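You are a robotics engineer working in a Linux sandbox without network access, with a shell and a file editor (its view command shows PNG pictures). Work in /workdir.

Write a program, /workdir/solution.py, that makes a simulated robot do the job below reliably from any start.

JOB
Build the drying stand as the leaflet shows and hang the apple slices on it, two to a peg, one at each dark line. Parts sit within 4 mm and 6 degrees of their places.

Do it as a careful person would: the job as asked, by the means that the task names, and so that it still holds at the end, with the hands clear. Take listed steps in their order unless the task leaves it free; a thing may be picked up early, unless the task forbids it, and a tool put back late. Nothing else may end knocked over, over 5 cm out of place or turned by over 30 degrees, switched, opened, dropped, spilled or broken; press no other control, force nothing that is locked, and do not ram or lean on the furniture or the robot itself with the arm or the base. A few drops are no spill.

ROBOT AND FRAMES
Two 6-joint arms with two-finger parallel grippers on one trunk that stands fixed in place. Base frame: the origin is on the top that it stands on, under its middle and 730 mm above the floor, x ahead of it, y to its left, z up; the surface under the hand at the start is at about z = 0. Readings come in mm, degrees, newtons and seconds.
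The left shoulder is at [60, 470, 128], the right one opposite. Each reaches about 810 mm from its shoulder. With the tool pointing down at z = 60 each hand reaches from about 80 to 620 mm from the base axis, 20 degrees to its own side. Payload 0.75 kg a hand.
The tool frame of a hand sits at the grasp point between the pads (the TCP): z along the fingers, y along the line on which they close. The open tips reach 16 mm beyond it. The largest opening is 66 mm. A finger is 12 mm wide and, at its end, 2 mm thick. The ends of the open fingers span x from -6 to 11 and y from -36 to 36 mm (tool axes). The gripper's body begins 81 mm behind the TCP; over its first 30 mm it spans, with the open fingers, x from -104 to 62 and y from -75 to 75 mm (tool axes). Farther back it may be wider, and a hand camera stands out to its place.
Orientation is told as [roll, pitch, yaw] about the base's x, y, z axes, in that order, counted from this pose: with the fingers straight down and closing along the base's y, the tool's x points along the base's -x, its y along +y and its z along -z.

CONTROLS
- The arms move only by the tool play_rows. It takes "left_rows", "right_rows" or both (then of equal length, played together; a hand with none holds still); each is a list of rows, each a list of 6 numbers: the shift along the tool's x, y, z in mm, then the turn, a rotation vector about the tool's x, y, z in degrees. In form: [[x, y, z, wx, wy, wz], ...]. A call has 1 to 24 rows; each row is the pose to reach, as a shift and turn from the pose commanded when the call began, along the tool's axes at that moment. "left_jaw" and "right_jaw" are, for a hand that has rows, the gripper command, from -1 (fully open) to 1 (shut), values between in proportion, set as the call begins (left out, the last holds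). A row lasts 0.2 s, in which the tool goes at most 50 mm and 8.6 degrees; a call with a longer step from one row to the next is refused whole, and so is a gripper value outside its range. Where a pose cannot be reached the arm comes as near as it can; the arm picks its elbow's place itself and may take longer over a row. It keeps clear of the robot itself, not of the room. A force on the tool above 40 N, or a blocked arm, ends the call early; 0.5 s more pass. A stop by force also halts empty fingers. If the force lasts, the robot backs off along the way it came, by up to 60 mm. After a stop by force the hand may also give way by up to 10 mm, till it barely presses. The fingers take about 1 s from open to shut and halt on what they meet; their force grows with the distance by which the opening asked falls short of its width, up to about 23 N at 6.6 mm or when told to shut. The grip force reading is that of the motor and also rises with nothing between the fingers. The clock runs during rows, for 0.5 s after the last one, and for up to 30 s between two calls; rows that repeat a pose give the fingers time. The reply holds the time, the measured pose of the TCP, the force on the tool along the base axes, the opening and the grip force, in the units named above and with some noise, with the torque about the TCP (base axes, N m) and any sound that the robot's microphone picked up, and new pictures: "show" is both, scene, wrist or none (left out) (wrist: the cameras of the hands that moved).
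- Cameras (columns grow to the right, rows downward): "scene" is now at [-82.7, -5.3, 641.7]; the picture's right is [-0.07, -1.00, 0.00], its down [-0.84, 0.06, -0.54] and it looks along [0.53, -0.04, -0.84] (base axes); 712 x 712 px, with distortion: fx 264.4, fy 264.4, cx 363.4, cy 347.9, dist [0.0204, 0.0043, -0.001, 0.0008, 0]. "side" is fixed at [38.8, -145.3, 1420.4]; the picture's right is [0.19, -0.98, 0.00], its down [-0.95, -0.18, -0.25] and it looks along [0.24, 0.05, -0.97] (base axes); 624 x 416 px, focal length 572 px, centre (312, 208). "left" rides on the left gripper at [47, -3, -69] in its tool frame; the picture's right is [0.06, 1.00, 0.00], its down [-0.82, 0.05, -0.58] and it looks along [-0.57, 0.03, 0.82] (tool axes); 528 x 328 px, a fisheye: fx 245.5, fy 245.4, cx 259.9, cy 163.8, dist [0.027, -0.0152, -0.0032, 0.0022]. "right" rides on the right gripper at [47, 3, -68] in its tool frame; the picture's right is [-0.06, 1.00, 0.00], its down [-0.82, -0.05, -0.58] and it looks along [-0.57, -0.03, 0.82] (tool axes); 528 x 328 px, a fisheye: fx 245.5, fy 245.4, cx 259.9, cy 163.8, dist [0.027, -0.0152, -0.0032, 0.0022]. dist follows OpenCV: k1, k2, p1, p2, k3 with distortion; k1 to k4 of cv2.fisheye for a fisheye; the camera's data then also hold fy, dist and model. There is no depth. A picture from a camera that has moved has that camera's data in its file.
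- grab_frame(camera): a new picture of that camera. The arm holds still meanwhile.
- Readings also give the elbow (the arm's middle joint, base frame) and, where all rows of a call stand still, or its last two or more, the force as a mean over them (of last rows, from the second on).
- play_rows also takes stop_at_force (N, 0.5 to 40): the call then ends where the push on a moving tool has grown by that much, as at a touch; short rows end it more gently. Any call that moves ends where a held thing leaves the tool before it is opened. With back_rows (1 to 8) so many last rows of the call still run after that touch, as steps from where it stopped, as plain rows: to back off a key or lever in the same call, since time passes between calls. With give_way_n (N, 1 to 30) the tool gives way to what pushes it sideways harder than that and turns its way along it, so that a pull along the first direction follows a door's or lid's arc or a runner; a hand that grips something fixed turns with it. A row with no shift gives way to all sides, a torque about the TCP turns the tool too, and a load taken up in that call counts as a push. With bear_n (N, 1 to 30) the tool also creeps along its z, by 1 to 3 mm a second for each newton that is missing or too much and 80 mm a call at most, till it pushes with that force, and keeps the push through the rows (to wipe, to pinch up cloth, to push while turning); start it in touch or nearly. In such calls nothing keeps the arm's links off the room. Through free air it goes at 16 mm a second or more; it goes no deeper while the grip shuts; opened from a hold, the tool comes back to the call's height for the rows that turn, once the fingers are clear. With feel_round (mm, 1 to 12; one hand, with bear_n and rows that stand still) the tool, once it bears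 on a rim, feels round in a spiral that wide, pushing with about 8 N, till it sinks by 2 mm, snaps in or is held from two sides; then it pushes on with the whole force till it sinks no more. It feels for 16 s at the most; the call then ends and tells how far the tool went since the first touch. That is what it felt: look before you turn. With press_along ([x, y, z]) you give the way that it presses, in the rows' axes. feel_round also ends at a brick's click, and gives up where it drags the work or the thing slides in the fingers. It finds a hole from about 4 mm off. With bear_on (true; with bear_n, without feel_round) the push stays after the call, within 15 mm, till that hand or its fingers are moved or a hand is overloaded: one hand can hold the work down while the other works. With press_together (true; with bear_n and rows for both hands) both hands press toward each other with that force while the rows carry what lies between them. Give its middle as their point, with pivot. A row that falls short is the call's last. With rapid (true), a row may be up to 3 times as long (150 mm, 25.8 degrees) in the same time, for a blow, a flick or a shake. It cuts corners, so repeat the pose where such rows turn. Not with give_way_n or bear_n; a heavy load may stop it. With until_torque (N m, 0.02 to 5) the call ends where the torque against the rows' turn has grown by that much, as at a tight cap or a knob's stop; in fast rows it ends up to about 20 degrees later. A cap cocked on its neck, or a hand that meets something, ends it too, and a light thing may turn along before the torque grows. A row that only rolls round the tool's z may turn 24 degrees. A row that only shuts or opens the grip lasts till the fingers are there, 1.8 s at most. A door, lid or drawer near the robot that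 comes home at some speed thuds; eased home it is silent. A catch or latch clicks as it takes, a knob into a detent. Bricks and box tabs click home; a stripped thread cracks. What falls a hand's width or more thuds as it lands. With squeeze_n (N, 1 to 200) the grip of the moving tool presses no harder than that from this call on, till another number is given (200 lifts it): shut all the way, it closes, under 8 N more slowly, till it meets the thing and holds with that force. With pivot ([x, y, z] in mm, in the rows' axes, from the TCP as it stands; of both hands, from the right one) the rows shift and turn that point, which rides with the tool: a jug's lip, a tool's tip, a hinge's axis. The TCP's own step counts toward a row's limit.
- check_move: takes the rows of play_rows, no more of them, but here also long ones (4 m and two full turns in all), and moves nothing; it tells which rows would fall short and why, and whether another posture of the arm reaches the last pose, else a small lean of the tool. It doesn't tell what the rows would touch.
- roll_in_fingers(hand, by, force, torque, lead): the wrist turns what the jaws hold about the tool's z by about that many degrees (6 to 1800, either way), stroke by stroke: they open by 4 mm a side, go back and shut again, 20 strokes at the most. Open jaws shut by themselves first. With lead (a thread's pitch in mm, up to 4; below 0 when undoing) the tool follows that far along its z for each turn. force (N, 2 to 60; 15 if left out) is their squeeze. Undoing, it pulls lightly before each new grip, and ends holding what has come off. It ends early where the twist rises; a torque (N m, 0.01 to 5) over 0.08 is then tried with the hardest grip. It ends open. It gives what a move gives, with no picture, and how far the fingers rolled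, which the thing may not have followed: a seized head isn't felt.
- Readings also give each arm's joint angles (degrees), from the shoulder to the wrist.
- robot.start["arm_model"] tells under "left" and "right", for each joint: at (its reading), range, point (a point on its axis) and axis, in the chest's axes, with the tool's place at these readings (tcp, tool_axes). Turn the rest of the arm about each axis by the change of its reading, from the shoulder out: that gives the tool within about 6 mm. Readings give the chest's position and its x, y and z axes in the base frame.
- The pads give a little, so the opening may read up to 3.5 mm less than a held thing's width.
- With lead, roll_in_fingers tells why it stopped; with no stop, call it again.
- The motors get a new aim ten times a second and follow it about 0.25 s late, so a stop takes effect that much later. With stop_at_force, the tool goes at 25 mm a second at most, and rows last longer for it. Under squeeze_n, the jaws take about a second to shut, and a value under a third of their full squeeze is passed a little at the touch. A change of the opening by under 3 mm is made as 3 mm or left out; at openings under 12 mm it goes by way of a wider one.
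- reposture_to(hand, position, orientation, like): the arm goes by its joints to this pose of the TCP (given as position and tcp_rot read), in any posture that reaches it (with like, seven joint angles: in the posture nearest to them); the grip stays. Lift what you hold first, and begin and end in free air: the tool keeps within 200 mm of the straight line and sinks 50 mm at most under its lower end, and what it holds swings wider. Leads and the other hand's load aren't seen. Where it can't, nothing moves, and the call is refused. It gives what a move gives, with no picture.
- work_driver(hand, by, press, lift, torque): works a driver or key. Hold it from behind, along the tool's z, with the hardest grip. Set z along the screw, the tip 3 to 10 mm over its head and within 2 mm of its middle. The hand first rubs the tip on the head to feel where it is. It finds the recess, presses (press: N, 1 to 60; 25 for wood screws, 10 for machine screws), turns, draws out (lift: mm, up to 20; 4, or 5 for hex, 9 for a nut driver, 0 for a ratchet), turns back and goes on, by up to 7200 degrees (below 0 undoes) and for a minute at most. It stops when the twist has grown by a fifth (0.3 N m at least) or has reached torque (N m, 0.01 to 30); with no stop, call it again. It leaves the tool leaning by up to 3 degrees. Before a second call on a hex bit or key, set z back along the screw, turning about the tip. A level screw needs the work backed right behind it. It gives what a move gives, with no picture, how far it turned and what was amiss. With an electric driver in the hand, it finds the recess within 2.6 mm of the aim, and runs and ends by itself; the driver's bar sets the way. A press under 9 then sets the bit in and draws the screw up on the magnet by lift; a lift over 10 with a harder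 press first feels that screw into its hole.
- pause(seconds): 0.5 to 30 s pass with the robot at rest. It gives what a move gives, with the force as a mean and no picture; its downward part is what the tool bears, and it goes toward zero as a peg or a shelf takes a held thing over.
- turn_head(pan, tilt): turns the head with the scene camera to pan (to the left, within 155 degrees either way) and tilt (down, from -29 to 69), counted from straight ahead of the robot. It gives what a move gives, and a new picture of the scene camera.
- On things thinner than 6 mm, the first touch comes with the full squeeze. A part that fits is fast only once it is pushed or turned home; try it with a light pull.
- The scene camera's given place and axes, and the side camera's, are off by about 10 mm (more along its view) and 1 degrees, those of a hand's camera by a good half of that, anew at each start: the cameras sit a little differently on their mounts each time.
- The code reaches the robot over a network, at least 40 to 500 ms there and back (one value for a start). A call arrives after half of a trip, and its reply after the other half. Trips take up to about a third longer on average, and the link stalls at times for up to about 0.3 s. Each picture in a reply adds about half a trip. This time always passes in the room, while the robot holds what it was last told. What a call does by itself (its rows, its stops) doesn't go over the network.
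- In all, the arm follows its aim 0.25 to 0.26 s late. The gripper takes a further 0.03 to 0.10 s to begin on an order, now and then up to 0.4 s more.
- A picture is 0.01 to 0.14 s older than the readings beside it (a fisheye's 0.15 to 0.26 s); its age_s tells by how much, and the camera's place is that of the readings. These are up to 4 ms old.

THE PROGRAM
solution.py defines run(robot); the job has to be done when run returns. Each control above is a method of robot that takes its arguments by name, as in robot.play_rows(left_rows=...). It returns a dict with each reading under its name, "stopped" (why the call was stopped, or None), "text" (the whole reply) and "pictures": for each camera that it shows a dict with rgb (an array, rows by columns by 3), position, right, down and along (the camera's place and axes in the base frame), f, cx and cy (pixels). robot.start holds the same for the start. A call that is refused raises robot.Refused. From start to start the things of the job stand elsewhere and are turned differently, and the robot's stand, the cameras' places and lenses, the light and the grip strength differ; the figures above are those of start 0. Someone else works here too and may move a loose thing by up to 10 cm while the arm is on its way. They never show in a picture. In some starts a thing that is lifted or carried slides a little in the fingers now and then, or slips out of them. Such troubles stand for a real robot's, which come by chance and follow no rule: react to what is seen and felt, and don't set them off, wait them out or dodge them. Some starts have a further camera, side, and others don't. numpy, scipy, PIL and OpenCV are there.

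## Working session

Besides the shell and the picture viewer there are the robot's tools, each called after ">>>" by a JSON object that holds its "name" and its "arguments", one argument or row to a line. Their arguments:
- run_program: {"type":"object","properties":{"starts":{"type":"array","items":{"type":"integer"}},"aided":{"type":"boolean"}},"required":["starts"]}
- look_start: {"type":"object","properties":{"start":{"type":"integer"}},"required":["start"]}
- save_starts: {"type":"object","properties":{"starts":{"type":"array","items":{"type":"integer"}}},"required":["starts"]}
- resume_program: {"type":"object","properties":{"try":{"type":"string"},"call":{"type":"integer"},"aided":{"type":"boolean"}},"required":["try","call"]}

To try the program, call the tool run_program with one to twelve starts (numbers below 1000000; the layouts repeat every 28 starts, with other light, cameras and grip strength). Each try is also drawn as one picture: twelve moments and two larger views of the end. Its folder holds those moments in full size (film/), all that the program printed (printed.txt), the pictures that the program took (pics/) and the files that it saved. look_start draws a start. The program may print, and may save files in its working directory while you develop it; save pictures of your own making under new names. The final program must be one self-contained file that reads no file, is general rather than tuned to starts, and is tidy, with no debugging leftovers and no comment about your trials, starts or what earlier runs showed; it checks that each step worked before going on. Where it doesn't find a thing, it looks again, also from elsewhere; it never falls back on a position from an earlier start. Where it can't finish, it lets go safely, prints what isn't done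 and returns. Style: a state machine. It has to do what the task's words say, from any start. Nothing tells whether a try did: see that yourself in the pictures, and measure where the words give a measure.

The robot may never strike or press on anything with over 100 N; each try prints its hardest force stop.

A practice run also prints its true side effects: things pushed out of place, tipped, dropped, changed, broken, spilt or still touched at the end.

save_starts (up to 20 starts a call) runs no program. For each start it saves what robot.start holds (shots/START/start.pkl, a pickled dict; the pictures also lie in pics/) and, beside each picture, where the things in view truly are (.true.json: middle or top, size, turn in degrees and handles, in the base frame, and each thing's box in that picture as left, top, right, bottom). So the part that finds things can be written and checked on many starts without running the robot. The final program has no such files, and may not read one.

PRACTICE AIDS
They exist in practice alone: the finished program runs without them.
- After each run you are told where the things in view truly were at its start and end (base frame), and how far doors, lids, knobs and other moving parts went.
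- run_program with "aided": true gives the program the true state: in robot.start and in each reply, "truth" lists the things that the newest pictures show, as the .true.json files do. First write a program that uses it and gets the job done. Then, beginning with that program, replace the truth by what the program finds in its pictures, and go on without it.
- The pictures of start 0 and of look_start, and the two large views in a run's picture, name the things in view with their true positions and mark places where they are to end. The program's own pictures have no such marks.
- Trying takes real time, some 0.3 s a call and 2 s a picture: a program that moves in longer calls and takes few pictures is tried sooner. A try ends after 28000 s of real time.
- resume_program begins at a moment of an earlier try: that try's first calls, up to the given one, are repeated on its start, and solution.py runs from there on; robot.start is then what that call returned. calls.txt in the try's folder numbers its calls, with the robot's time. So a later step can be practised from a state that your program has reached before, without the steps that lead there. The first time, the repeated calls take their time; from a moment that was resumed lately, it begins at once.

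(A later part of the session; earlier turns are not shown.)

>>> {"name": "run_program", "arguments": {
  "starts": [112,108,109,110,111,113,114,115,116,117,118,119]
}}

```text
start 112: the program ran to its end; ended at 1272 s after 561 calls; force stops 0; side effects: none; picture: runs/033_start112/film.png
truly, at the start (base frame, mm): drying stand foot middle [497.0, -120.0, 29.0], turned 180.0 degrees; forked mast middle [362.0, 287.0, 73.0], turned 162.0 degrees; cross bar middle [190.0, -94.0, 15.0], turned 88.0 degrees; drying peg middle [334.0, 147.0, 27.0], turned -101.0 degrees; cored apple slice middle [424.0, -364.0, 38.0], turned -103.0 degrees; cored apple slice middle [406.0, -442.0, 38.0], turned -103.0 degrees; drying peg middle [326.0, 104.0, 27.0], turned -101.0 degrees; cored apple slice middle [467.0, -374.0, 38.0], turned -103.0 degrees; cored apple slice middle [449.0, -451.0, 38.0], turned -103.0 degrees; drying peg middle [318.0, 65.0, 27.0], turned -101.0 degrees; cored apple slice middle [510.0, -383.0, 38.0], turned -103.0 degrees; cored apple slice middle [492.0, -461.0, 38.0], turned -103.0 degrees; drying peg middle [310.0, 24.0, 27.0], turned -101.0 degrees; cored apple slice middle [553.0, -393.0, 38.0], turned -103.0 degrees; cored apple slice middle [535.0, -471.0, 38.0], turned -103.0 degrees; peg rest middle [312.0, 86.0, 14.0], turned -101.0 degrees
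truly, at the end (base frame, mm): drying stand foot middle [497.0, -120.0, 29.0], turned 180.0 degrees; forked mast middle [497.0, -174.0, 97.0], turned 0.0 degrees; cross bar middle [497.0, -172.0, 155.0], turned 180.0 degrees; drying peg middle [372.0, -114.0, 150.0], turned 178.0 degrees; cored apple slice middle [625.0, -124.0, 141.0], turned 16.0 degrees; cored apple slice middle [454.0, -124.0, 144.0], turned 9.0 degrees; drying peg middle [454.0, -113.0, 149.0], turned -178.0 degrees; cored apple slice middle [543.0, -125.0, 143.0], turned 5.0 degrees; cored apple slice middle [371.0, -122.0, 145.0], turned -180.0 degrees; drying peg middle [542.0, -115.0, 148.0], turned 178.0 degrees; cored apple slice middle [625.0, -80.0, 136.0], turned 9.0 degrees; cored apple slice middle [456.0, -78.0, 138.0], turned -177.0 degrees; drying peg middle [624.0, -116.0, 147.0], turned 177.0 degrees; cored apple slice middle [542.0, -79.0, 138.0], turned 8.0 degrees; cored apple slice middle [372.0, -78.0, 140.0], turned 6.0 degrees; slice rack middle [476.0, -417.0, 12.0], turned -103.0 degrees
undone [] end DONE 14 calls 561 real 1296

start 108: the program ran to its end; ended at 1200 s after 540 calls; force stops 0; side effects: none; picture: runs/033_start108/film.png
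truly, at the start (base frame, mm): drying stand foot middle [429.0, -169.0, 29.0], turned 174.0 degrees; forked mast middle [56.0, -130.0, 73.0], turned -70.0 degrees; cross bar middle [157.0, -94.0, 15.0], turned -94.0 degrees; drying peg middle [248.0, 250.0, 27.0], turned -60.0 degrees; cored apple slice middle [215.0, -358.0, 38.0], turned -85.0 degrees; cored apple slice middle [222.0, -437.0, 38.0], turned -85.0 degrees; drying peg middle [270.0, 212.0, 27.0], turned -60.0 degrees; cored apple slice middle [259.0, -354.0, 38.0], turned -85.0 degrees; cored apple slice middle [266.0, -433.0, 38.0], turned -85.0 degrees; drying peg middle [290.0, 177.0, 27.0], turned -60.0 degrees; cored apple slice middle [303.0, -350.0, 38.0], turned -85.0 degrees; cored apple slice middle [310.0, -430.0, 38.0], turned -85.0 degrees; drying peg middle [311.0, 141.0, 27.0], turned -60.0 degrees; cored apple slice middle [347.0, -346.0, 38.0], turned -85.0 degrees; cored apple slice middle [354.0, -426.0, 38.0], turned -85.0 degrees; peg rest middle [271.0, 190.0, 14.0], turned -60.0 degrees
truly, at the end (base frame, mm): drying stand foot middle [429.0, -169.0, 29.0], turned 174.0 degrees; forked mast middle [423.0, -223.0, 97.0], turned 174.0 degrees; cross bar middle [423.0, -221.0, 155.0], turned -6.0 degrees; drying peg middle [303.0, -151.0, 148.0], turned 176.0 degrees; cored apple slice middle [551.0, -188.0, 143.0], turned -163.0 degrees; cored apple slice middle [383.0, -170.0, 143.0], turned -8.0 degrees; drying peg middle [385.0, -159.0, 148.0], turned 178.0 degrees; cored apple slice middle [474.0, -179.0, 143.0], turned -1.0 degrees; cored apple slice middle [301.0, -161.0, 143.0], turned 177.0 degrees; drying peg middle [475.0, -169.0, 148.0], turned 174.0 degrees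; cored apple slice middle [555.0, -142.0, 138.0], turned -178.0 degrees; cored apple slice middle [388.0, -124.0, 138.0], turned 175.0 degrees; drying peg middle [552.0, -177.0, 148.0], turned 144.0 degrees; cored apple slice middle [480.0, -133.0, 138.0], turned 13.0 degrees; cored apple slice middle [307.0, -115.0, 138.0], turned -1.0 degrees; slice rack middle [284.0, -392.0, 12.0], turned -85.0 degrees
undone [] end DONE 14 calls 540 real 1237

start 109: the program ran to its end; ended at 1100 s after 563 calls; force stops 0; side effects: none; picture: runs/033_start109/film.png
truly, at the start (base frame, mm): drying stand foot middle [568.0, -225.0, 29.0], turned -171.0 degrees; forked mast middle [461.0, -71.0, 73.0], turned -177.0 degrees; cross bar middle [215.0, -85.0, 15.0], turned -80.0 degrees; drying peg middle [384.0, 222.0, 27.0], turned -73.0 degrees; cored apple slice middle [373.0, -427.0, 38.0], turned -77.0 degrees; cored apple slice middle [391.0, -505.0, 38.0], turned -77.0 degrees; drying peg middle [397.0, 181.0, 27.0], turned -73.0 degrees; cored apple slice middle [416.0, -417.0, 38.0], turned -77.0 degrees; cored apple slice middle [434.0, -495.0, 38.0], turned -77.0 degrees; drying peg middle [408.0, 142.0, 27.0], turned -73.0 degrees; cored apple slice middle [459.0, -407.0, 38.0], turned -77.0 degrees; cored apple slice middle [477.0, -485.0, 38.0], turned -77.0 degrees; drying peg middle [420.0, 102.0, 27.0], turned -73.0 degrees; cored apple slice middle [501.0, -397.0, 38.0], turned -77.0 degrees; cored apple slice middle [519.0, -475.0, 38.0], turned -77.0 degrees; peg rest middle [393.0, 158.0, 14.0], turned -73.0 degrees
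truly, at the end (base frame, mm): drying stand foot middle [568.0, -225.0, 29.0], turned -171.0 degrees; forked mast middle [577.0, -278.0, 97.0], turned -171.0 degrees; cross bar middle [576.0, -276.0, 155.0], turned -171.0 degrees; drying peg middle [443.0, -239.0, 148.0], turned 11.0 degrees; cored apple slice middle [522.0, -237.0, 143.0], turned 17.0 degrees; cored apple slice middle [690.0, -209.0, 143.0], turned 16.0 degrees; drying peg middle [521.0, -227.0, 148.0], turned 15.0 degrees; cored apple slice middle [444.0, -248.0, 143.0], turned 13.0 degrees; cored apple slice middle [615.0, -220.0, 143.0], turned 28.0 degrees; drying peg middle [613.0, -212.0, 148.0], turned -171.0 degrees; cored apple slice middle [513.0, -191.0, 138.0], turned 17.0 degrees; cored apple slice middle [683.0, -163.0, 138.0], turned 19.0 degrees; drying peg middle [690.0, -200.0, 148.0], turned -166.0 degrees; cored apple slice middle [438.0, -203.0, 138.0], turned 15.0 degrees; cored apple slice middle [608.0, -177.0, 138.0], turned 17.0 degrees; slice rack middle [443.0, -452.0, 12.0], turned -77.0 degrees
undone [] end DONE 14 calls 563 real 1136

start 110: the program ran to its end; ended at 1201 s after 603 calls; force stops 0; side effects: none; picture: runs/033_start110/film.png
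truly, at the start (base frame, mm): drying stand foot middle [558.0, -209.0, 29.0], turned -163.0 degrees; forked mast middle [260.0, 55.0, 73.0], turned -59.0 degrees; cross bar middle [348.0, 112.0, 15.0], turned 84.0 degrees; drying peg middle [461.0, 180.0, 27.0], turned -87.0 degrees; cored apple slice middle [331.0, -417.0, 38.0], turned -92.0 degrees; cored apple slice middle [329.0, -497.0, 38.0], turned -92.0 degrees; drying peg middle [464.0, 136.0, 27.0], turned -87.0 degrees; cored apple slice middle [375.0, -418.0, 38.0], turned -92.0 degrees; cored apple slice middle [373.0, -498.0, 38.0], turned -92.0 degrees; drying peg middle [467.0, 96.0, 27.0], turned -87.0 degrees; cored apple slice middle [419.0, -420.0, 38.0], turned -92.0 degrees; cored apple slice middle [417.0, -500.0, 38.0], turned -92.0 degrees; drying peg middle [469.0, 54.0, 27.0], turned -87.0 degrees; cored apple slice middle [463.0, -421.0, 38.0], turned -92.0 degrees; cored apple slice middle [461.0, -501.0, 38.0], turned -92.0 degrees; peg rest middle [455.0, 115.0, 14.0], turned -87.0 degrees
truly, at the end (base frame, mm): drying stand foot middle [558.0, -209.0, 29.0], turned -163.0 degrees; forked mast middle [574.0, -260.0, 97.0], turned -163.0 degrees; cross bar middle [573.0, -259.0, 155.0], turned 17.0 degrees; drying peg middle [437.0, -242.0, 148.0], turned 18.0 degrees; cored apple slice middle [680.0, -176.0, 143.0], turned 39.0 degrees; cored apple slice middle [515.0, -229.0, 143.0], turned 18.0 degrees; drying peg middle [513.0, -218.0, 148.0], turned 22.0 degrees; cored apple slice middle [602.0, -198.0, 143.0], turned 25.0 degrees; cored apple slice middle [441.0, -250.0, 143.0], turned 23.0 degrees; drying peg middle [599.0, -191.0, 148.0], turned -161.0 degrees;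 cored apple slice middle [665.0, -130.0, 138.0], turned 22.0 degrees; cored apple slice middle [503.0, -183.0, 138.0], turned 24.0 degrees; drying peg middle [676.0, -166.0, 148.0], turned -159.0 degrees; cored apple slice middle [587.0, -155.0, 138.0], turned 27.0 degrees; cored apple slice middle [428.0, -207.0, 138.0], turned 23.0 degrees; slice rack middle [396.0, -459.0, 12.0], turned -92.0 degrees
undone [] end DONE 14 calls 603 real 1215

start 111: the program ran to its end; ended at 1280 s after 581 calls; force stops 0; side effects: none; picture: runs/033_start111/film.png
truly, at the start (base frame, mm): drying stand foot middle [307.0, -44.0, 29.0], turned -90.0 degrees; forked mast middle [56.0, 111.0, 73.0], turned 135.0 degrees; cross bar middle [111.0, -81.0, 15.0], turned -105.0 degrees; drying peg middle [265.0, 297.0, 27.0], turned -125.0 degrees; cored apple slice middle [226.0, -366.0, 38.0], turned -75.0 degrees; cored apple slice middle [247.0, -443.0, 38.0], turned -75.0 degrees; drying peg middle [240.0, 261.0, 27.0], turned -125.0 degrees; cored apple slice middle [269.0, -354.0, 38.0], turned -75.0 degrees; cored apple slice middle [290.0, -431.0, 38.0], turned -75.0 degrees; drying peg middle [217.0, 228.0, 27.0], turned -125.0 degrees; cored apple slice middle [311.0, -343.0, 38.0], turned -75.0 degrees; cored apple slice middle [332.0, -420.0, 38.0], turned -75.0 degrees; drying peg middle [192.0, 194.0, 27.0], turned -125.0 degrees; cored apple slice middle [354.0, -331.0, 38.0], turned -75.0 degrees; cored apple slice middle [375.0, -408.0, 38.0], turned -75.0 degrees; slice rack middle [301.0, -387.0, 12.0], turned -75.0 degrees
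truly, at the end (base frame, mm): drying stand foot middle [307.0, -44.0, 29.0], turned -90.0 degrees; forked mast middle [360.0, -44.0, 97.0], turned 90.0 degrees; cross bar middle [358.0, -44.0, 155.0], turned 90.0 degrees; drying peg middle [301.0, -169.0, 148.0], turned 85.0 degrees; cored apple slice middle [310.0, 80.0, 143.0], turned -83.0 degrees; cored apple slice middle [309.0, -87.0, 143.0], turned 103.0 degrees; drying peg middle [300.0, -88.0, 148.0], turned -96.0 degrees; cored apple slice middle [309.0, 2.0, 143.0], turned 93.0 degrees; cored apple slice middle [312.0, -169.0, 143.0], turned 93.0 degrees; drying peg middle [301.0, 2.0, 148.0], turned -95.0 degrees; cored apple slice middle [262.0, 79.0, 138.0], turned 98.0 degrees; cored apple slice middle [263.0, -88.0, 137.0], turned 90.0 degrees; drying peg middle [301.0, 79.0, 148.0], turned -98.0 degrees; cored apple slice middle [263.0, 1.0, 138.0], turned 91.0 degrees; cored apple slice middle [265.0, -169.0, 138.0], turned 91.0 degrees; slice rack middle [300.0, -387.0, 12.0], turned -75.0 degrees
undone [] end DONE 14 calls 581 real 1377

start 113: the program ran to its end; ended at 1148 s after 567 calls; force stops 0; side effects: none; picture: runs/033_start113/film.png
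truly, at the start (base frame, mm): drying stand foot middle [461.0, -122.0, 29.0], turned -97.0 degrees; forked mast middle [141.0, 21.0, 73.0], turned 158.0 degrees; cross bar middle [267.0, -101.0, 15.0], turned 112.0 degrees; drying peg middle [445.0, 216.0, 27.0], turned -116.0 degrees; cored apple slice middle [299.0, -366.0, 38.0], turned -102.0 degrees; cored apple slice middle [283.0, -444.0, 38.0], turned -102.0 degrees; drying peg middle [426.0, 177.0, 27.0], turned -116.0 degrees; cored apple slice middle [342.0, -375.0, 38.0], turned -102.0 degrees; cored apple slice middle [326.0, -453.0, 38.0], turned -102.0 degrees; drying peg middle [408.0, 140.0, 27.0], turned -116.0 degrees; cored apple slice middle [385.0, -384.0, 38.0], turned -102.0 degrees; cored apple slice middle [369.0, -462.0, 38.0], turned -102.0 degrees; drying peg middle [390.0, 103.0, 27.0], turned -116.0 degrees; cored apple slice middle [428.0, -393.0, 38.0], turned -102.0 degrees; cored apple slice middle [412.0, -471.0, 38.0], turned -102.0 degrees; peg rest middle [408.0, 163.0, 14.0], turned -116.0 degrees
truly, at the end (base frame, mm): drying stand foot middle [461.0, -122.0, 29.0], turned -97.0 degrees; forked mast middle [514.0, -128.0, 97.0], turned 83.0 degrees; cross bar middle [512.0, -128.0, 155.0], turned 83.0 degrees; drying peg middle [441.0, -245.0, 148.0], turned 78.0 degrees; cored apple slice middle [480.0, 3.0, 143.0], turned 97.0 degrees; cored apple slice middle [459.0, -167.0, 143.0], turned -95.0 degrees; drying peg middle [450.0, -166.0, 148.0], turned 82.0 degrees; cored apple slice middle [471.0, -80.0, 143.0], turned -93.0 degrees; cored apple slice middle [450.0, -248.0, 143.0], turned 85.0 degrees; drying peg middle [461.0, -79.0, 148.0], turned -104.0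 degrees; cored apple slice middle [435.0, 10.0, 138.0], turned 88.0 degrees; cored apple slice middle [414.0, -162.0, 138.0], turned -99.0 degrees; drying peg middle [470.0, 4.0, 148.0], turned -108.0 degrees; cored apple slice middle [424.0, -75.0, 138.0], turned -94.0 degrees; cored apple slice middle [406.0, -240.0, 138.0], turned -99.0 degrees; slice rack middle [355.0, -418.0, 12.0], turned -102.0 degrees
undone [] end DONE 14 calls 567 real 1193

start 114: the program ran to its end; ended at 1194 s after 600 calls; force stops 0; side effects: none; picture: runs/033_start114/film.png
truly, at the start (base frame, mm): drying stand foot middle [476.0, -133.0, 29.0], turned -176.0 degrees; forked mast middle [125.0, -63.0, 73.0], turned -44.0 degrees; cross bar middle [111.0, -272.0, 15.0], turned -39.0 degrees; drying peg middle [346.0, 179.0, 27.0], turned -123.0 degrees; cored apple slice middle [310.0, -298.0, 38.0], turned -107.0 degrees; cored apple slice middle [287.0, -375.0, 38.0], turned -107.0 degrees; drying peg middle [322.0, 142.0, 27.0], turned -123.0 degrees; cored apple slice middle [352.0, -311.0, 38.0], turned -107.0 degrees; cored apple slice middle [329.0, -388.0, 38.0], turned -107.0 degrees; drying peg middle [300.0, 108.0, 27.0], turned -123.0 degrees; cored apple slice middle [394.0, -324.0, 38.0], turned -107.0 degrees; cored apple slice middle [371.0, -401.0, 38.0], turned -107.0 degrees; drying peg middle [278.0, 73.0, 27.0], turned -123.0 degrees; cored apple slice middle [436.0, -337.0, 38.0], turned -107.0 degrees; cored apple slice middle [413.0, -414.0, 38.0], turned -107.0 degrees; leaflet middle [538.0, 241.0, 133.0], turned -95.0 degrees
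truly, at the end (base frame, mm): drying stand foot middle [476.0, -133.0, 29.0], turned -176.0 degrees; forked mast middle [479.0, -186.0, 97.0], turned -176.0 degrees; cross bar middle [479.0, -185.0, 155.0], turned 4.0 degrees; drying peg middle [353.0, -136.0, 148.0], turned 177.0 degrees; cored apple slice middle [354.0, -145.0, 143.0], turned 8.0 degrees; cored apple slice middle [428.0, -138.0, 143.0], turned 29.0 degrees; drying peg middle [428.0, -130.0, 148.0], turned -173.0 degrees; cored apple slice middle [423.0, -94.0, 138.0], turned -172.0 degrees; cored apple slice middle [601.0, -128.0, 143.0], turned 25.0 degrees; drying peg middle [519.0, -125.0, 148.0], turned -174.0 degrees; cored apple slice middle [350.0, -99.0, 138.0], turned -179.0 degrees; cored apple slice middle [519.0, -134.0, 143.0], turned 15.0 degrees; drying peg middle [599.0, -120.0, 148.0], turned -174.0 degrees; cored apple slice middle [515.0, -89.0, 138.0], turned 13.0 degrees; cored apple slice middle [597.0, -82.0, 138.0], turned 25.0 degrees; slice rack middle [361.0, -356.0, 12.0], turned -107.0 degrees
undone [] end DONE 14 calls 600 real 1284

start 115: the program ran to its end; ended at 1214 s after 632 calls; force stops 0; side effects: none; picture: runs/033_start115/film.png
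truly, at the start (base frame, mm): drying stand foot middle [479.0, -190.0, 29.0], turned 3.0 degrees; forked mast middle [261.0, 34.0, 73.0], turned 120.0 degrees; cross bar middle [120.0, -219.0, 15.0], turned 82.0 degrees; drying peg middle [345.0, 267.0, 27.0], turned -80.0 degrees; cored apple slice middle [245.0, -406.0, 38.0], turned -75.0 degrees; cored apple slice middle [266.0, -484.0, 38.0], turned -75.0 degrees; drying peg middle [353.0, 224.0, 27.0], turned -80.0 degrees; cored apple slice middle [287.0, -395.0, 38.0], turned -75.0 degrees; cored apple slice middle [308.0, -472.0, 38.0], turned -75.0 degrees; drying peg middle [360.0, 184.0, 27.0], turned -80.0 degrees; cored apple slice middle [330.0, -384.0, 38.0], turned -75.0 degrees; cored apple slice middle [351.0, -461.0, 38.0], turned -75.0 degrees; drying peg middle [367.0, 143.0, 27.0], turned -80.0 degrees; cored apple slice middle [372.0, -372.0, 38.0], turned -75.0 degrees; cored apple slice middle [393.0, -450.0, 38.0], turned -75.0 degrees; peg rest middle [347.0, 202.0, 14.0], turned -80.0 degrees
truly, at the end (base frame, mm): drying stand foot middle [479.0, -190.0, 29.0], turned 3.0 degrees; forked mast middle [476.0, -137.0, 97.0], turned 3.0 degrees; cross bar middle [476.0, -139.0, 155.0], turned -177.0 degrees; drying peg middle [355.0, -202.0, 148.0], turned -178.0 degrees; cored apple slice middle [433.0, -189.0, 143.0], turned 176.0 degrees; cored apple slice middle [603.0, -179.0, 143.0], turned -177.0 degrees; drying peg middle [434.0, -198.0, 148.0], turned -176.0 degrees; cored apple slice middle [356.0, -194.0, 143.0], turned 2.0 degrees; cored apple slice middle [523.0, -185.0, 143.0], turned -6.0 degrees; drying peg middle [523.0, -193.0, 148.0], turned 178.0 degrees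; cored apple slice middle [437.0, -234.0, 138.0], turned 1.0 degrees; cored apple slice middle [602.0, -226.0, 138.0], turned -4.0 degrees; drying peg middle [602.0, -189.0, 148.0], turned -8.0 degrees; cored apple slice middle [358.0, -241.0, 138.0], turned 0.0 degrees; cored apple slice middle [525.0, -229.0, 138.0], turned -5.0 degrees; slice rack middle [319.0, -428.0, 12.0], turned -75.0 degrees
undone [] end DONE 14 calls 632 real 1224

start 116: the program ran to its end; ended at 1201 s after 548 calls; force stops 0; side effects: none; picture: runs/033_start116/film.png
truly, at the start (base frame, mm): drying stand foot middle [467.0, -132.0, 29.0], turned -2.0 degrees; forked mast middle [226.0, 223.0, 73.0], turned -19.0 degrees; cross bar middle [159.0, -98.0, 15.0], turned 71.0 degrees; drying peg middle [321.0, 165.0, 27.0], turned -86.0 degrees; cored apple slice middle [358.0, -296.0, 38.0], turned -94.0 degrees; cored apple slice middle [353.0, -376.0, 38.0], turned -94.0 degrees; drying peg middle [323.0, 122.0, 27.0], turned -86.0 degrees; cored apple slice middle [402.0, -299.0, 38.0], turned -94.0 degrees; cored apple slice middle [397.0, -379.0, 38.0], turned -94.0 degrees; drying peg middle [326.0, 81.0, 27.0], turned -86.0 degrees; cored apple slice middle [446.0, -302.0, 38.0], turned -94.0 degrees; cored apple slice middle [441.0, -382.0, 38.0], turned -94.0 degrees; drying peg middle [329.0, 39.0, 27.0], turned -86.0 degrees; cored apple slice middle [490.0, -305.0, 38.0], turned -94.0 degrees; cored apple slice middle [485.0, -385.0, 38.0], turned -94.0 degrees; peg rest middle [315.0, 101.0, 14.0], turned -86.0 degrees
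truly, at the end (base frame, mm): drying stand foot middle [467.0, -132.0, 29.0], turned -2.0 degrees; forked mast middle [469.0, -78.0, 97.0], turned -2.0 degrees; cross bar middle [469.0, -80.0, 155.0], turned 178.0 degrees; drying peg middle [341.0, -133.0, 148.0], turned -7.0 degrees; cored apple slice middle [591.0, -134.0, 143.0], turned 171.0 degrees; cored apple slice middle [424.0, -127.0, 143.0], turned 179.0 degrees; drying peg middle [423.0, -136.0, 148.0], turned -5.0 degrees; cored apple slice middle [510.0, -129.0, 143.0], turned -10.0 degrees; cored apple slice middle [341.0, -122.0, 143.0], turned 179.0 degrees; drying peg middle [510.0, -139.0, 148.0], turned -8.0 degrees; cored apple slice middle [586.0, -178.0, 138.0], turned -11.0 degrees; cored apple slice middle [422.0, -173.0, 138.0], turned -178.0 degrees; drying peg middle [589.0, -142.0, 148.0], turned -9.0 degrees; cored apple slice middle [506.0, -178.0, 137.0], turned 180.0 degrees; cored apple slice middle [340.0, -169.0, 138.0], turned 179.0 degrees; slice rack middle [422.0, -341.0, 12.0], turned -94.0 degrees
undone [] end DONE 14 calls 548 real 1240

start 117: the program ran to its end; ended at 1026 s after 533 calls; force stops 0; side effects: none; picture: runs/033_start117/film.png
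truly, at the start (base frame, mm): drying stand foot middle [413.0, -188.0, 29.0], turned -179.0 degrees; forked mast middle [309.0, 42.0, 73.0], turned -89.0 degrees; cross bar middle [175.0, -134.0, 15.0], turned -75.0 degrees; drying peg middle [312.0, 245.0, 27.0], turned -55.0 degrees; cored apple slice middle [237.0, -429.0, 38.0], turned -53.0 degrees; cored apple slice middle [285.0, -494.0, 38.0], turned -53.0 degrees; drying peg middle [336.0, 209.0, 27.0], turned -55.0 degrees; cored apple slice middle [273.0, -403.0, 38.0], turned -53.0 degrees; cored apple slice middle [320.0, -467.0, 38.0], turned -53.0 degrees; drying peg middle [360.0, 176.0, 27.0], turned -55.0 degrees; cored apple slice middle [308.0, -377.0, 38.0], turned -53.0 degrees; cored apple slice middle [356.0, -441.0, 38.0], turned -53.0 degrees; drying peg middle [383.0, 142.0, 27.0], turned -55.0 degrees; cored apple slice middle [343.0, -350.0, 38.0], turned -53.0 degrees; cored apple slice middle [391.0, -414.0, 38.0], turned -53.0 degrees; peg rest middle [340.0, 187.0, 14.0], turned -55.0 degrees
truly, at the end (base frame, mm): drying stand foot middle [413.0, -188.0, 29.0], turned -179.0 degrees; forked mast middle [413.0, -241.0, 97.0], turned -179.0 degrees; cross bar middle [413.0, -240.0, 155.0], turned 1.0 degrees; drying peg middle [287.0, -185.0, 148.0], turned -178.0 degrees; cored apple slice middle [369.0, -192.0, 143.0], turned 21.0 degrees; cored apple slice middle [288.0, -194.0, 143.0], turned 7.0 degrees; drying peg middle [369.0, -183.0, 148.0], turned -32.0 degrees; cored apple slice middle [537.0, -189.0, 143.0], turned 25.0 degrees; cored apple slice middle [457.0, -190.0, 143.0], turned 8.0 degrees; drying peg middle [457.0, -182.0, 148.0], turned -178.0 degrees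; cored apple slice middle [371.0, -148.0, 138.0], turned 5.0 degrees; cored apple slice middle [537.0, -144.0, 138.0], turned 6.0 degrees; drying peg middle [538.0, -180.0, 148.0], turned -179.0 degrees; cored apple slice middle [286.0, -149.0, 138.0], turned 4.0 degrees; cored apple slice middle [456.0, -144.0, 138.0], turned -177.0 degrees; slice rack middle [314.0, -422.0, 12.0], turned -53.0 degrees
undone [] end DONE 14 calls 533 real 1076

start 118: the program ran to its end; ended at 1424 s after 601 calls; force stops 0; side effects: none; picture: runs/033_start118/film.png
truly, at the start (base frame, mm): drying stand foot middle [444.0, -126.0, 29.0], turned -84.0 degrees; forked mast middle [198.0, -37.0, 73.0], turned 137.0 degrees; cross bar middle [276.0, -271.0, 15.0], turned 85.0 degrees; drying peg middle [424.0, 249.0, 27.0], turned -105.0 degrees; cored apple slice middle [441.0, -377.0, 38.0], turned -100.0 degrees; cored apple slice middle [428.0, -456.0, 38.0], turned -100.0 degrees; drying peg middle [412.0, 206.0, 27.0], turned -105.0 degrees; cored apple slice middle [485.0, -384.0, 38.0], turned -100.0 degrees; cored apple slice middle [471.0, -463.0, 38.0], turned -100.0 degrees; drying peg middle [402.0, 167.0, 27.0], turned -105.0 degrees; cored apple slice middle [528.0, -392.0, 38.0], turned -100.0 degrees; cored apple slice middle [515.0, -470.0, 38.0], turned -100.0 degrees; drying peg middle [391.0, 127.0, 27.0], turned -105.0 degrees; cored apple slice middle [572.0, -399.0, 38.0], turned -100.0 degrees; cored apple slice middle [558.0, -478.0, 38.0], turned -100.0 degrees; peg rest middle [398.0, 190.0, 14.0], turned -105.0 degrees
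truly, at the end (base frame, mm): drying stand foot middle [444.0, -126.0, 29.0], turned -84.0 degrees; forked mast middle [497.0, -121.0, 97.0], turned 96.0 degrees; cross bar middle [496.0, -122.0, 155.0], turned -84.0 degrees; drying peg middle [450.0, -253.0, 148.0], turned 92.0 degrees; cored apple slice middle [437.0, 0.0, 143.0], turned 116.0 degrees; cored apple slice middle [452.0, -172.0, 143.0], turned 98.0 degrees; drying peg middle [443.0, -172.0, 148.0], turned 94.0 degrees; cored apple slice middle [443.0, -84.0, 143.0], turned -81.0 degrees; cored apple slice middle [458.0, -251.0, 143.0], turned 97.0 degrees; drying peg middle [434.0, -85.0, 148.0], turned -92.0 degrees; cored apple slice middle [389.0, -4.0, 138.0], turned -84.0 degrees; cored apple slice middle [406.0, -174.0, 138.0], turned -87.0 degrees; drying peg middle [426.0, -1.0, 148.0], turned -90.0 degrees; cored apple slice middle [398.0, -90.0, 138.0], turned -83.0 degrees; cored apple slice middle [415.0, -256.0, 138.0], turned -86.0 degrees; slice rack middle [500.0, -427.0, 12.0], turned -100.0 degrees
undone [] end DONE 14 calls 601 real 1426

start 119: the program ran to its end; ended at 1091 s after 532 calls; force stops 0; side effects: none; picture: runs/033_start119/film.png
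truly, at the start (base frame, mm): drying stand foot middle [392.0, -165.0, 29.0], turned 166.0 degrees; forked mast middle [260.0, 261.0, 73.0], turned 73.0 degrees; cross bar middle [138.0, -165.0, 15.0], turned -90.0 degrees; drying peg middle [424.0, 145.0, 27.0], turned -113.0 degrees; cored apple slice middle [419.0, -387.0, 38.0], turned -79.0 degrees; cored apple slice middle [434.0, -466.0, 38.0], turned -79.0 degrees; drying peg middle [407.0, 105.0, 27.0], turned -113.0 degrees; cored apple slice middle [462.0, -379.0, 38.0], turned -79.0 degrees; cored apple slice middle [477.0, -457.0, 38.0], turned -79.0 degrees; drying peg middle [391.0, 68.0, 27.0], turned -113.0 degrees; cored apple slice middle [505.0, -371.0, 38.0], turned -79.0 degrees; cored apple slice middle [520.0, -449.0, 38.0], turned -79.0 degrees; drying peg middle [374.0, 29.0, 27.0], turned -113.0 degrees; cored apple slice middle [548.0, -362.0, 38.0], turned -79.0 degrees; cored apple slice middle [563.0, -441.0, 38.0], turned -79.0 degrees; peg rest middle [389.0, 90.0, 14.0], turned -113.0 degrees
truly, at the end (base frame, mm): drying stand foot middle [392.0, -165.0, 29.0], turned 166.0 degrees; forked mast middle [378.0, -217.0, 97.0], turned -14.0 degrees; cross bar middle [379.0, -215.0, 155.0], turned -14.0 degrees; drying peg middle [271.0, -129.0, 148.0], turned 161.0 degrees; cored apple slice middle [347.0, -158.0, 143.0], turned -12.0 degrees; cored apple slice middle [512.0, -197.0, 143.0], turned 3.0 degrees; drying peg middle [351.0, -149.0, 148.0], turned 165.0 degrees; cored apple slice middle [270.0, -139.0, 143.0], turned 167.0 degrees; cored apple slice middle [434.0, -181.0, 143.0], turned 167.0 degrees; drying peg middle [436.0, -171.0, 148.0], turned 161.0 degrees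; cored apple slice middle [360.0, -114.0, 138.0], turned -9.0 degrees; cored apple slice middle [521.0, -155.0, 138.0], turned -2.0 degrees; drying peg middle [513.0, -190.0, 148.0], turned 166.0 degrees; cored apple slice middle [280.0, -93.0, 138.0], turned 168.0 degrees; cored apple slice middle [445.0, -137.0, 138.0], turned -4.0 degrees; slice rack middle [490.0, -414.0, 12.0], turned -79.0 degrees
undone [] end DONE 14 calls 532 real 1123
```

```bash
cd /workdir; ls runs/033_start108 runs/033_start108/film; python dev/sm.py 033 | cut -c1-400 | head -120
```

```text
runs/033_start108:
calls.pkl
calls.txt
ck
film
film.png
lk
log.txt
pics
printed.txt
solution.py

runs/033_start108/film:
00_0s.png
01_33s.png
02_82s.png
03_127s.png
04_179s.png
05_273s.png
06_427s.png
07_585s.png
08_720s.png
09_841s.png
10_1046s.png
11_1200s.png
# 033_start108

c23 s R lp21,p8,p-1, [-0.1 -0.1 -1. -0.1 -0.6 -0.2]
c54 f R lp17,p6,p1, [-0. -0.1 -0.4 0.2 -0.1 -0.1]
c87 h1 L>R lp17,p14,12,p5,p0, [-0. -0.4 0. 1.7 0. 0.8]
c147 h2 R lp16,p8,p0, [-0.1 -0.9 0.1 1.6 -0. -0.9]
c180 h3 L lp21,17,p9,p5,0, [-0.1 -0.7 -0. 1. 0. -0.4]
c221 h4 L lp16,p8,p1, [-0.1 -0.8 -0. 0.9 0. -0.4] INSPECT
c264 i3 R lt69, [-0.1 0.8 -0.1 -0.7 0. 0.1]
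c296 i1 R lt69, [-0. 0.6 -0.2 -0. 0. 0.2]
c327 i4 R lt69, [ 0.6 0.9 -0.1 -0.4 -0. 0.1]
c360 i2 R lt69, [-0.6 0.7 0.2 0.5 -0. -0.4]
c393 o3 R lt24, [ 0.3 0.8 -0.1 -0.5 0. 0.5]
c425 o1 R lt24, [ 0.5 0.4 -0.4 -0. 0. 0.3]
c456 o4 R lt23, [-0.2 0.7 -0.1 -0.9 0. -1.3]
c488 o2 R lt23, [ 0.2 0.1 -0.2 -0.5 0. 0.9] INSPECT CHECK [-0. -1.8 -0. 3.2 -0. -0.9] [-0.2 -1.6 -0.1 3.1 -0. -0.6] CHECK [ 0.1 -1.3 -0.1 2.8 0. 1.3] [ 0.2 -1.3 -0.1 2.9 0. 1.4] CHECK [-0.3 1.6 0. -0.3 -0. -2.3]
   !! undone []
   
# 033_start109

c20 s R lp24,p15,p6,p2,p-0, [ 0.1 -0.1 -1. 0.1 -0.2 0.1]
c55 f R lp17,p4,p-1, [-0. 0. -0.6 0.1 0.2 0.2]
c90 h1 R lp20,17,p14,9,p7,2,p0, [ 0. -0.9 -0. 1. -0. -1.1]
c141 h2 R lp21,14,p8,p8,1, [ 0. -1.5 0.1 1.6 -0. -0.9]
c178 h3 L>R lp17,p11,p4,p0, [ 0.1 -0.4 -0.1 1.3 0. -0.2]
c236 h4 L>R lp20,14,p9,p1, [-0.1 -1.3 0. 1.6 0. -0.1] INSPECT
c297 i3 R lt68, [ 0.1 0.7 -0.1 0.2 0. -0.3]
c329 i1 R lt70, [ 0.7 -0.5 -0.4 0.1 0. 0.2]
c360 i4 R lt70, [-0.1 -0.5 -0. 0.4 0. -0.1]
c392 i2 R lt68, [ 0.1 -1.4 -0.2 -0.2 0. -0.1]
c423 o3 R lt23, [ 0.4 -0.7 -0.2 -0.2 0. 0.7]
c454 o1 R lt23, [ 0.5 -2.1 -0.4 -0.7 0. 0.7]
c486 o4 R lt24, [ 0.5 -0.6 -0.2 -0.5 0. 0.1]
c520 o2 R lt21, [-0. 1.3 -0. -0.2 -0. -0.2] INSPECT CHECK [ 0.2 -1.3 -0.3 3.3 0. 0.2] [ 0.1 -1. -0.1 2.7 -0. 1.1]
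   !! undone []
   
# 033_start110

c25 s R lp23,p10,p-1, [ 0.1 -0.1 -1.4 0.1 -0.2 -0.1]
c59 f R lp10,p-0, [ 0. -0.1 0.4 0.3 -0.3 -0.2]
c93 h1 R lp21,22, WITHDRAW29, lp18,p13,p8,p1, [ 0. -1.4 -0. 1.5 -0. -0.1]
c144 h2 R lp15,p10,p2,p1, [-0. -1.1 0.1 1.3 -0. 0.4]
c181 h3 L>R lp16,p7,p0, [-0.2 -0.4 -0. 1.6 0. -1.2]
c234 h4 L>R lp20,17,p17,10,p9,5,p5,0, [-0.2 -0.5 0. 1.7 0. 0.2] INSPECT
c305 i3 R lt69, [ 2.3 2.3 -1. 1.7 0. -3. ] CHECK [ 0.8 2.9 -0.5 0.1 -0. -1.1] [ 1.1 2.7 -0.3 -0.2 0. -1.3] unseen<m240 c349 r s4:0.00>
c349 i1 R lt68, [-0.3 0.7 -0.1 -0. 0. -0.6]
c382 i4 R lt69, [-0. 0.3 -0.1 0.6 0. -0.1]
c414 i2 R lt70, [-0.7 -1.3 0.1 -0.3 0. 0.1]
c446 o3 R lt22, [ 0.5 0.1 -0.2 0.2 0. -0.2]
c477 o1 R lt23, [ 0.8 -1.1 -0.5 -0.3 -0. -0.2]
c510 o4 R lt23, [-1.1 1.6 0. 1.1 0. -0.7]
c543 o2 R lt22, [ 0.1 -0.8 -0.2 -1. 0. -0.1] INSPECT CHECK [-0.2 -1. -0. 3. 0. 0.2] [ 0.1 -0.5 -0.1 2.6 -0. 0.3] [-0. -0.5 -0.1 2.5 -0. 0.3] CHECK [-0.1 -1.1 0. 3.3 0. -1.1] [-0.1 -1. -0. 2.8 -0. -0.2] CHECK [ 1. 2.7 -0.5 -0. -0. -1.3] [ 1. 2.4 -0.3 -0.3 0. -1.3] [ 1.2 2.3 -0.3 -0.4 0. -1. ]
   !! undone []
   
# 033_start111

c22 s L lp24,p15,11,p-0, [-0. -0.1 -1. 0. 0. -0. ]
c59 f R lp20,p12,p3,p2, [ 0.1 -0. 0.1 0.1 0.1 -0. ]
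c94 h1 L lp17,p12,p5,p0, [-0.2 -0.9 0. 0. 0. -0.1]
c129 h2 L lp16,p8,p1,p0, [-0.2 -0.6 0. 1.4 -0. -0.8]
c164 h3 L lp20,14,p12,10,p8,6,p5,3,p2, [-0.1 -1.9 -0. 1.8 0. -1.7]
c212 h4 L>R lp20,22, WITHDRAW32, lp18,p13,p7,p0, [ 0.1 -0.5 0. 1.1 -0. 1.3] INSPECT
c291 i3 R lt70, [-0.4 -0.2 0. 0.4 0. -0.1]
c324 i1 R lt70, [ 0.3 0.1 -0.1 -0.4 0. -1.1]
c357 i4 R lt70, [-1. -0.1 -0. -0.3 0. 0.1]
c390 i2 R lt67, [-0.2 -1.7 -0. 0.2 0. 0.1]
c423 o3 R lt24, [ 0.9 0.3 -0.2 -0.6 -0. 0.1]
c459 o1 R lt23, [ 0.2 -2.5 -0. -0.9 0. 0.5]
c493 o4 R lt23, [ 0.3 0.4 -0.1 -0.7 -0. -0.3]
c527 o2 R lt24, [ 0.7 -0.9 -0.1 -0.1 -0. -0.1] INSPECT CHECK [-0.1 -1.6 0.1 3.7 0. -2.7] [-0.3 -1.7 -0.2 3.1 -0. -2.1] [-0.4 -1.9 -0.1 3. 0. -2.2] CHECK [ 0.1 1.4 -0.3 -0.3 -0. 0.1] [ 0.3 1.3 -0.2 -0.3 0. -0.2] [ 0.6 1.7 -0.3 1.9 0. -0.1]
   !! undone []
   
# 033_start112

c24 s L>R lp23,p12,p2,p-1, [-0.1 0. -1.2 -0.1 -0.8 -0. ]
c80 f R lp17,p4,p-1, [ 0.3 0.2 -0.1 -0.4 0.5 0.3]
c112 h1 R lp18,p11,p4,p1, [-0.1 -0.5 0.1 0.2 -0. -0.5]
c148 h2 R lp20,14,p6,p-0, [-0.1 -0.6 0. 1.4 -0. 1.1]
c185 h3 L lp23, WITHDRAW29, lp16,p9,p2,p0, [-0.1 -0.8 -0. 0.7 0. 0.4]
c234 h4 L lp22,13,p7,p1, [ 0.1 -1.1 -0. -0.3 -0. 0.3] INSPECT
c279 i3 R lt69, [-0.5 1.6 0.1 0.3 0. -0.9]
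c313 i1 R lt65, [-0.2 -1.3 -0.1 0.2 0. -0.4]
c349 i4 R lt71, [ 0.4 -1.1 -0. 0.1 0. -1.2]
c382 i2 R lt70, [-0.4 -0.5 0.1 -0.2 0. 0.4]
c416 o3 R lt22, [-0.9 1. 0.1 -0.2 0. 0.2]
c449 o1 R lt24, [ 0.4 0.2 -0.3 -0.9 0. 0.4]
c483 o4 R lt24, [-0.4 -0.3 0. 0.1 0. 0.5]
c515 o2 R lt23, [-0.4 0.7 0.1 -0.6 0. 0.5] INSPECT CHECK [-0.2 -2.3 -0. 2.9 0. -2.3] [-0.2 -2. -0.1 2.8 -0. -2. ] CHECK [-0.1 -1.2 -0.1 0.5 0. -0. ]
   !! undone []
   
# 033_start113

c22 s R lp24,p14,p2,p-1, [-0.1 -0. -1. 0.2 0. -0.1]
c59 f R lp17,p7,p2,p3,4,p4,5, WITHDRAW [ 0.1 -0. 1.7 -0. 0.1 -0. ]
c105 h1 L lp20,17,p13,p6,p0, [-0.1 -0.4 0. 0.6 -0. 0.6]
c142 h2 L lp21,13,p7,p0, [ 0.1 -0.3 0. 0.9 0. 1.6]
c176 h3 L>R lp19,p11,p4,p0, [-0.1 -0.3 0. 1.3 -0. -1.2]
c231 h4 L>R lp17,p10,p3,p0, [-0.1 -0.6 0. 1.3 -0. -0.3] INSPECT
c294 i3 R lt80, WITHDRAW81, lt70, [-0.2 -1.2 -0.1 -0.2 0. 1.1]
c337 i1 R lt69, [-0.2 0.1 -0. 0.1 0. 0.4]
c372 i4 R lt68, [ 0.7 -0.6 -0.1 0.5 0. 0.1]
c405 i2 R lt71, [ 0.1 0.9 -0.1 -0. 0. -0.1]
c436 o3 R lt23, [ 0.2 0.7 -0.1 -1.1 0. -0.2]
c466 o1 R lt22, [ 0.2 0.4 0. 0.4 0. -0.9]
c498 o4 R lt23, [-0.5 0.3 -0.1 -1.3 0. -0.1]
c530 o2 R lt22, [-0.8 0.2 -0.1 -1.3 0. 0.1] INSPECT
   !! undone []
   
# 033_start114

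c23 s R lp28,21,p8,p-1, [ 0.1 -0.1 -0.9 0. -0.2 0.1]
c58 f R lp16,p2,p-2, [ 0. -0.1 -0.3 -0.3 0.2 0.1]
c92 h1 R lp21,20,p14,p6,p1, [-0. -0.7 -0. 0.9 0. 0.1]
c134 h2 R lp17,p11,p5,p0, [-0.1 -0.4 0.1 1.5 0. 0.5]
c172 h3 L lp22,16,p9,p8,0, [-0.1 -0.7 0. 0.9 -0. -1.4]
c215 h4 L lp20,22, WITHDRAW29, lp16,p9,p2,p0, [-0.2 -0.6 -0. 0.7 0. -0.6] INSPECT
c275 i3 R lt78, WITHDRAW81, lt79, WITHDRAW86, lt69, [-0.1 -7.3 -0.1 1.3 0. 2.4] CHECK [ 0. -8.3 -0.2 0.5 0. 4.2] [ 0.6 -7.6 -0.1 1.1 0. 3.7] [ 0.2 -7.3 -0. 1.9 0. 3.4]
c337 ADJUST i3 7,t [-0.6 -1.5 0. 0.5 0. -0.1]
c356 i1 R lt70, [ 0.2 -0.6 -0.3 0.1 0. 0.7]
c389 i4 R lt70, [ 0.4 -0.5 -0.2 0.1 0. 0.1]
```

View /workdir/runs/033_start108/film.png

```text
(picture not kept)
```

```bash
cd /workdir; python dev/sm.py 033 | cut -c1-330 | tail -n +121 | grep -E '^#|WITHDRAW|ADJUST|RECOVER|SEEK|PUT_DOWN|Trouble|unseen' ; grep -h Trouble runs/033_*/log.txt | sort | uniq -c; cat dev/sm.py | head -40
```

```text
# 033_start115
   !! Trouble in THREAD: the slice3 is not where it should be <m304 c536 r s3:0.18>
    RECOVER WITHDRAW42, lt23, unseen<m331 c562 r s3:0.45> CHECK [-0.3 -2.3 -0.7 -0.7 -0. -2.4]
c616 ADJUST o1 
   !! Trouble in ADJUST: the slice3 is not where it should be <m388 c620 r foot:0.99 bar:0.94 p0:0.86 s1:0.69 s3:0.44 s2:0.75 p2:1.00 s7:0.77 p3:1.00 s4:0.86 s6:0.86>
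    RECOVER CHECK [-0.3 -2.1 -0.6 -0.6 -0. -2.5]
# 033_start116
c100 h4 R lp21,23, WITHDRAW31, lp16,p7,p0, [ 0.1 -0.6 -0.1 1.1 0. -0.4]
# 033_start117
c162 h3 L lp24, WITHDRAW27, lp13,p4,p3,4,p
   !! Trouble in PUSH: the left arm can't reach there
    RECOVER WITHDRAW [ 0. -2.8 0.1 2.5 -0. -1.2] CHECK [-0.1 -1.2 0. 1.8 -0. -2.1]
# 033_start118
c94 h1 L lp20,24, WITHDRAW34, lp15,p8,p0, [-0.3 -0.5 0. 1. -0. -0.8]
c570 ADJUST i4 -1,t [-0.5 -1.4 -0.1 0.3 0. -1. ] INSPECT CHECK [ 0.1 -2.5 -0.2 3.3 0. 0.5] [ 0.2 -2.4 -0. 2.7 -0. 1. ] [ 0.1 -2.3 -0.1 3.1 0. 0.8]
# 033_start119
      1 Trouble in ADJUST: the slice3 is not where it should be
      1 Trouble in PUSH: the left arm can't reach there
      1 Trouble in THREAD: the slice3 is not where it should be
"""terse summary of a run's log"""
import sys,glob,re
for d in sorted(sum((glob.glob(f'/workdir/runs/{a}*') for a in sys.argv[1:]),[])):
    print('#',d.split('/')[-1]);line='';lastm=''
    for l in open(d+'/log.txt'):
        l=l.rstrip()
        if l.startswith('=='):
            w=l.split();st=w[4]
            if st in('PICK','ADJUST'): print(line);line=f'{w[1]} '+'ADJUST '*(st=='ADJUST')+''.join(x[0] if not x.isdigit() else x for x in w[6:-1] if x not in('line','of','peg'))+' '
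            elif st=='DECIDE': line+=w[-1][0].upper()
            elif st in('HAND_OVER','LINE_UP','PUSH','THREAD','RECOVER','SEEK','CHECK','WITHDRAW','PUT_DOWN','INSPECT','GIVE_UP'): line+={'HAND_OVER':'>','LINE_UP':' l','PUSH':'p','THREAD':'t'}.get(st,' '+st)
        elif re.match(r' +m\d+ ',l): lastm=l.strip()
        elif re.match(r' +c\d+ |push',l): pass
        elif l.startswith('     ['):
            v=[float(x) for x in l[l.index('[')+1:l.index(']')].split()];line+='%.0f,'%(v[2] if re.match(r'c\d+ (ADJUST )?[sf] ',line) else -v[1])
        elif l.startswith('seated'): line+=' '+re.sub(r' +',' ',l[7:])
        elif l.startswith('unseen'): line+=' unseen<'+lastm[:60]+'>'
        else: line+='\n   !! '+l[:150]+(' <'+lastm[:110]+'>' if 'should be' in l else '')+'\n   '
    print(line)
```

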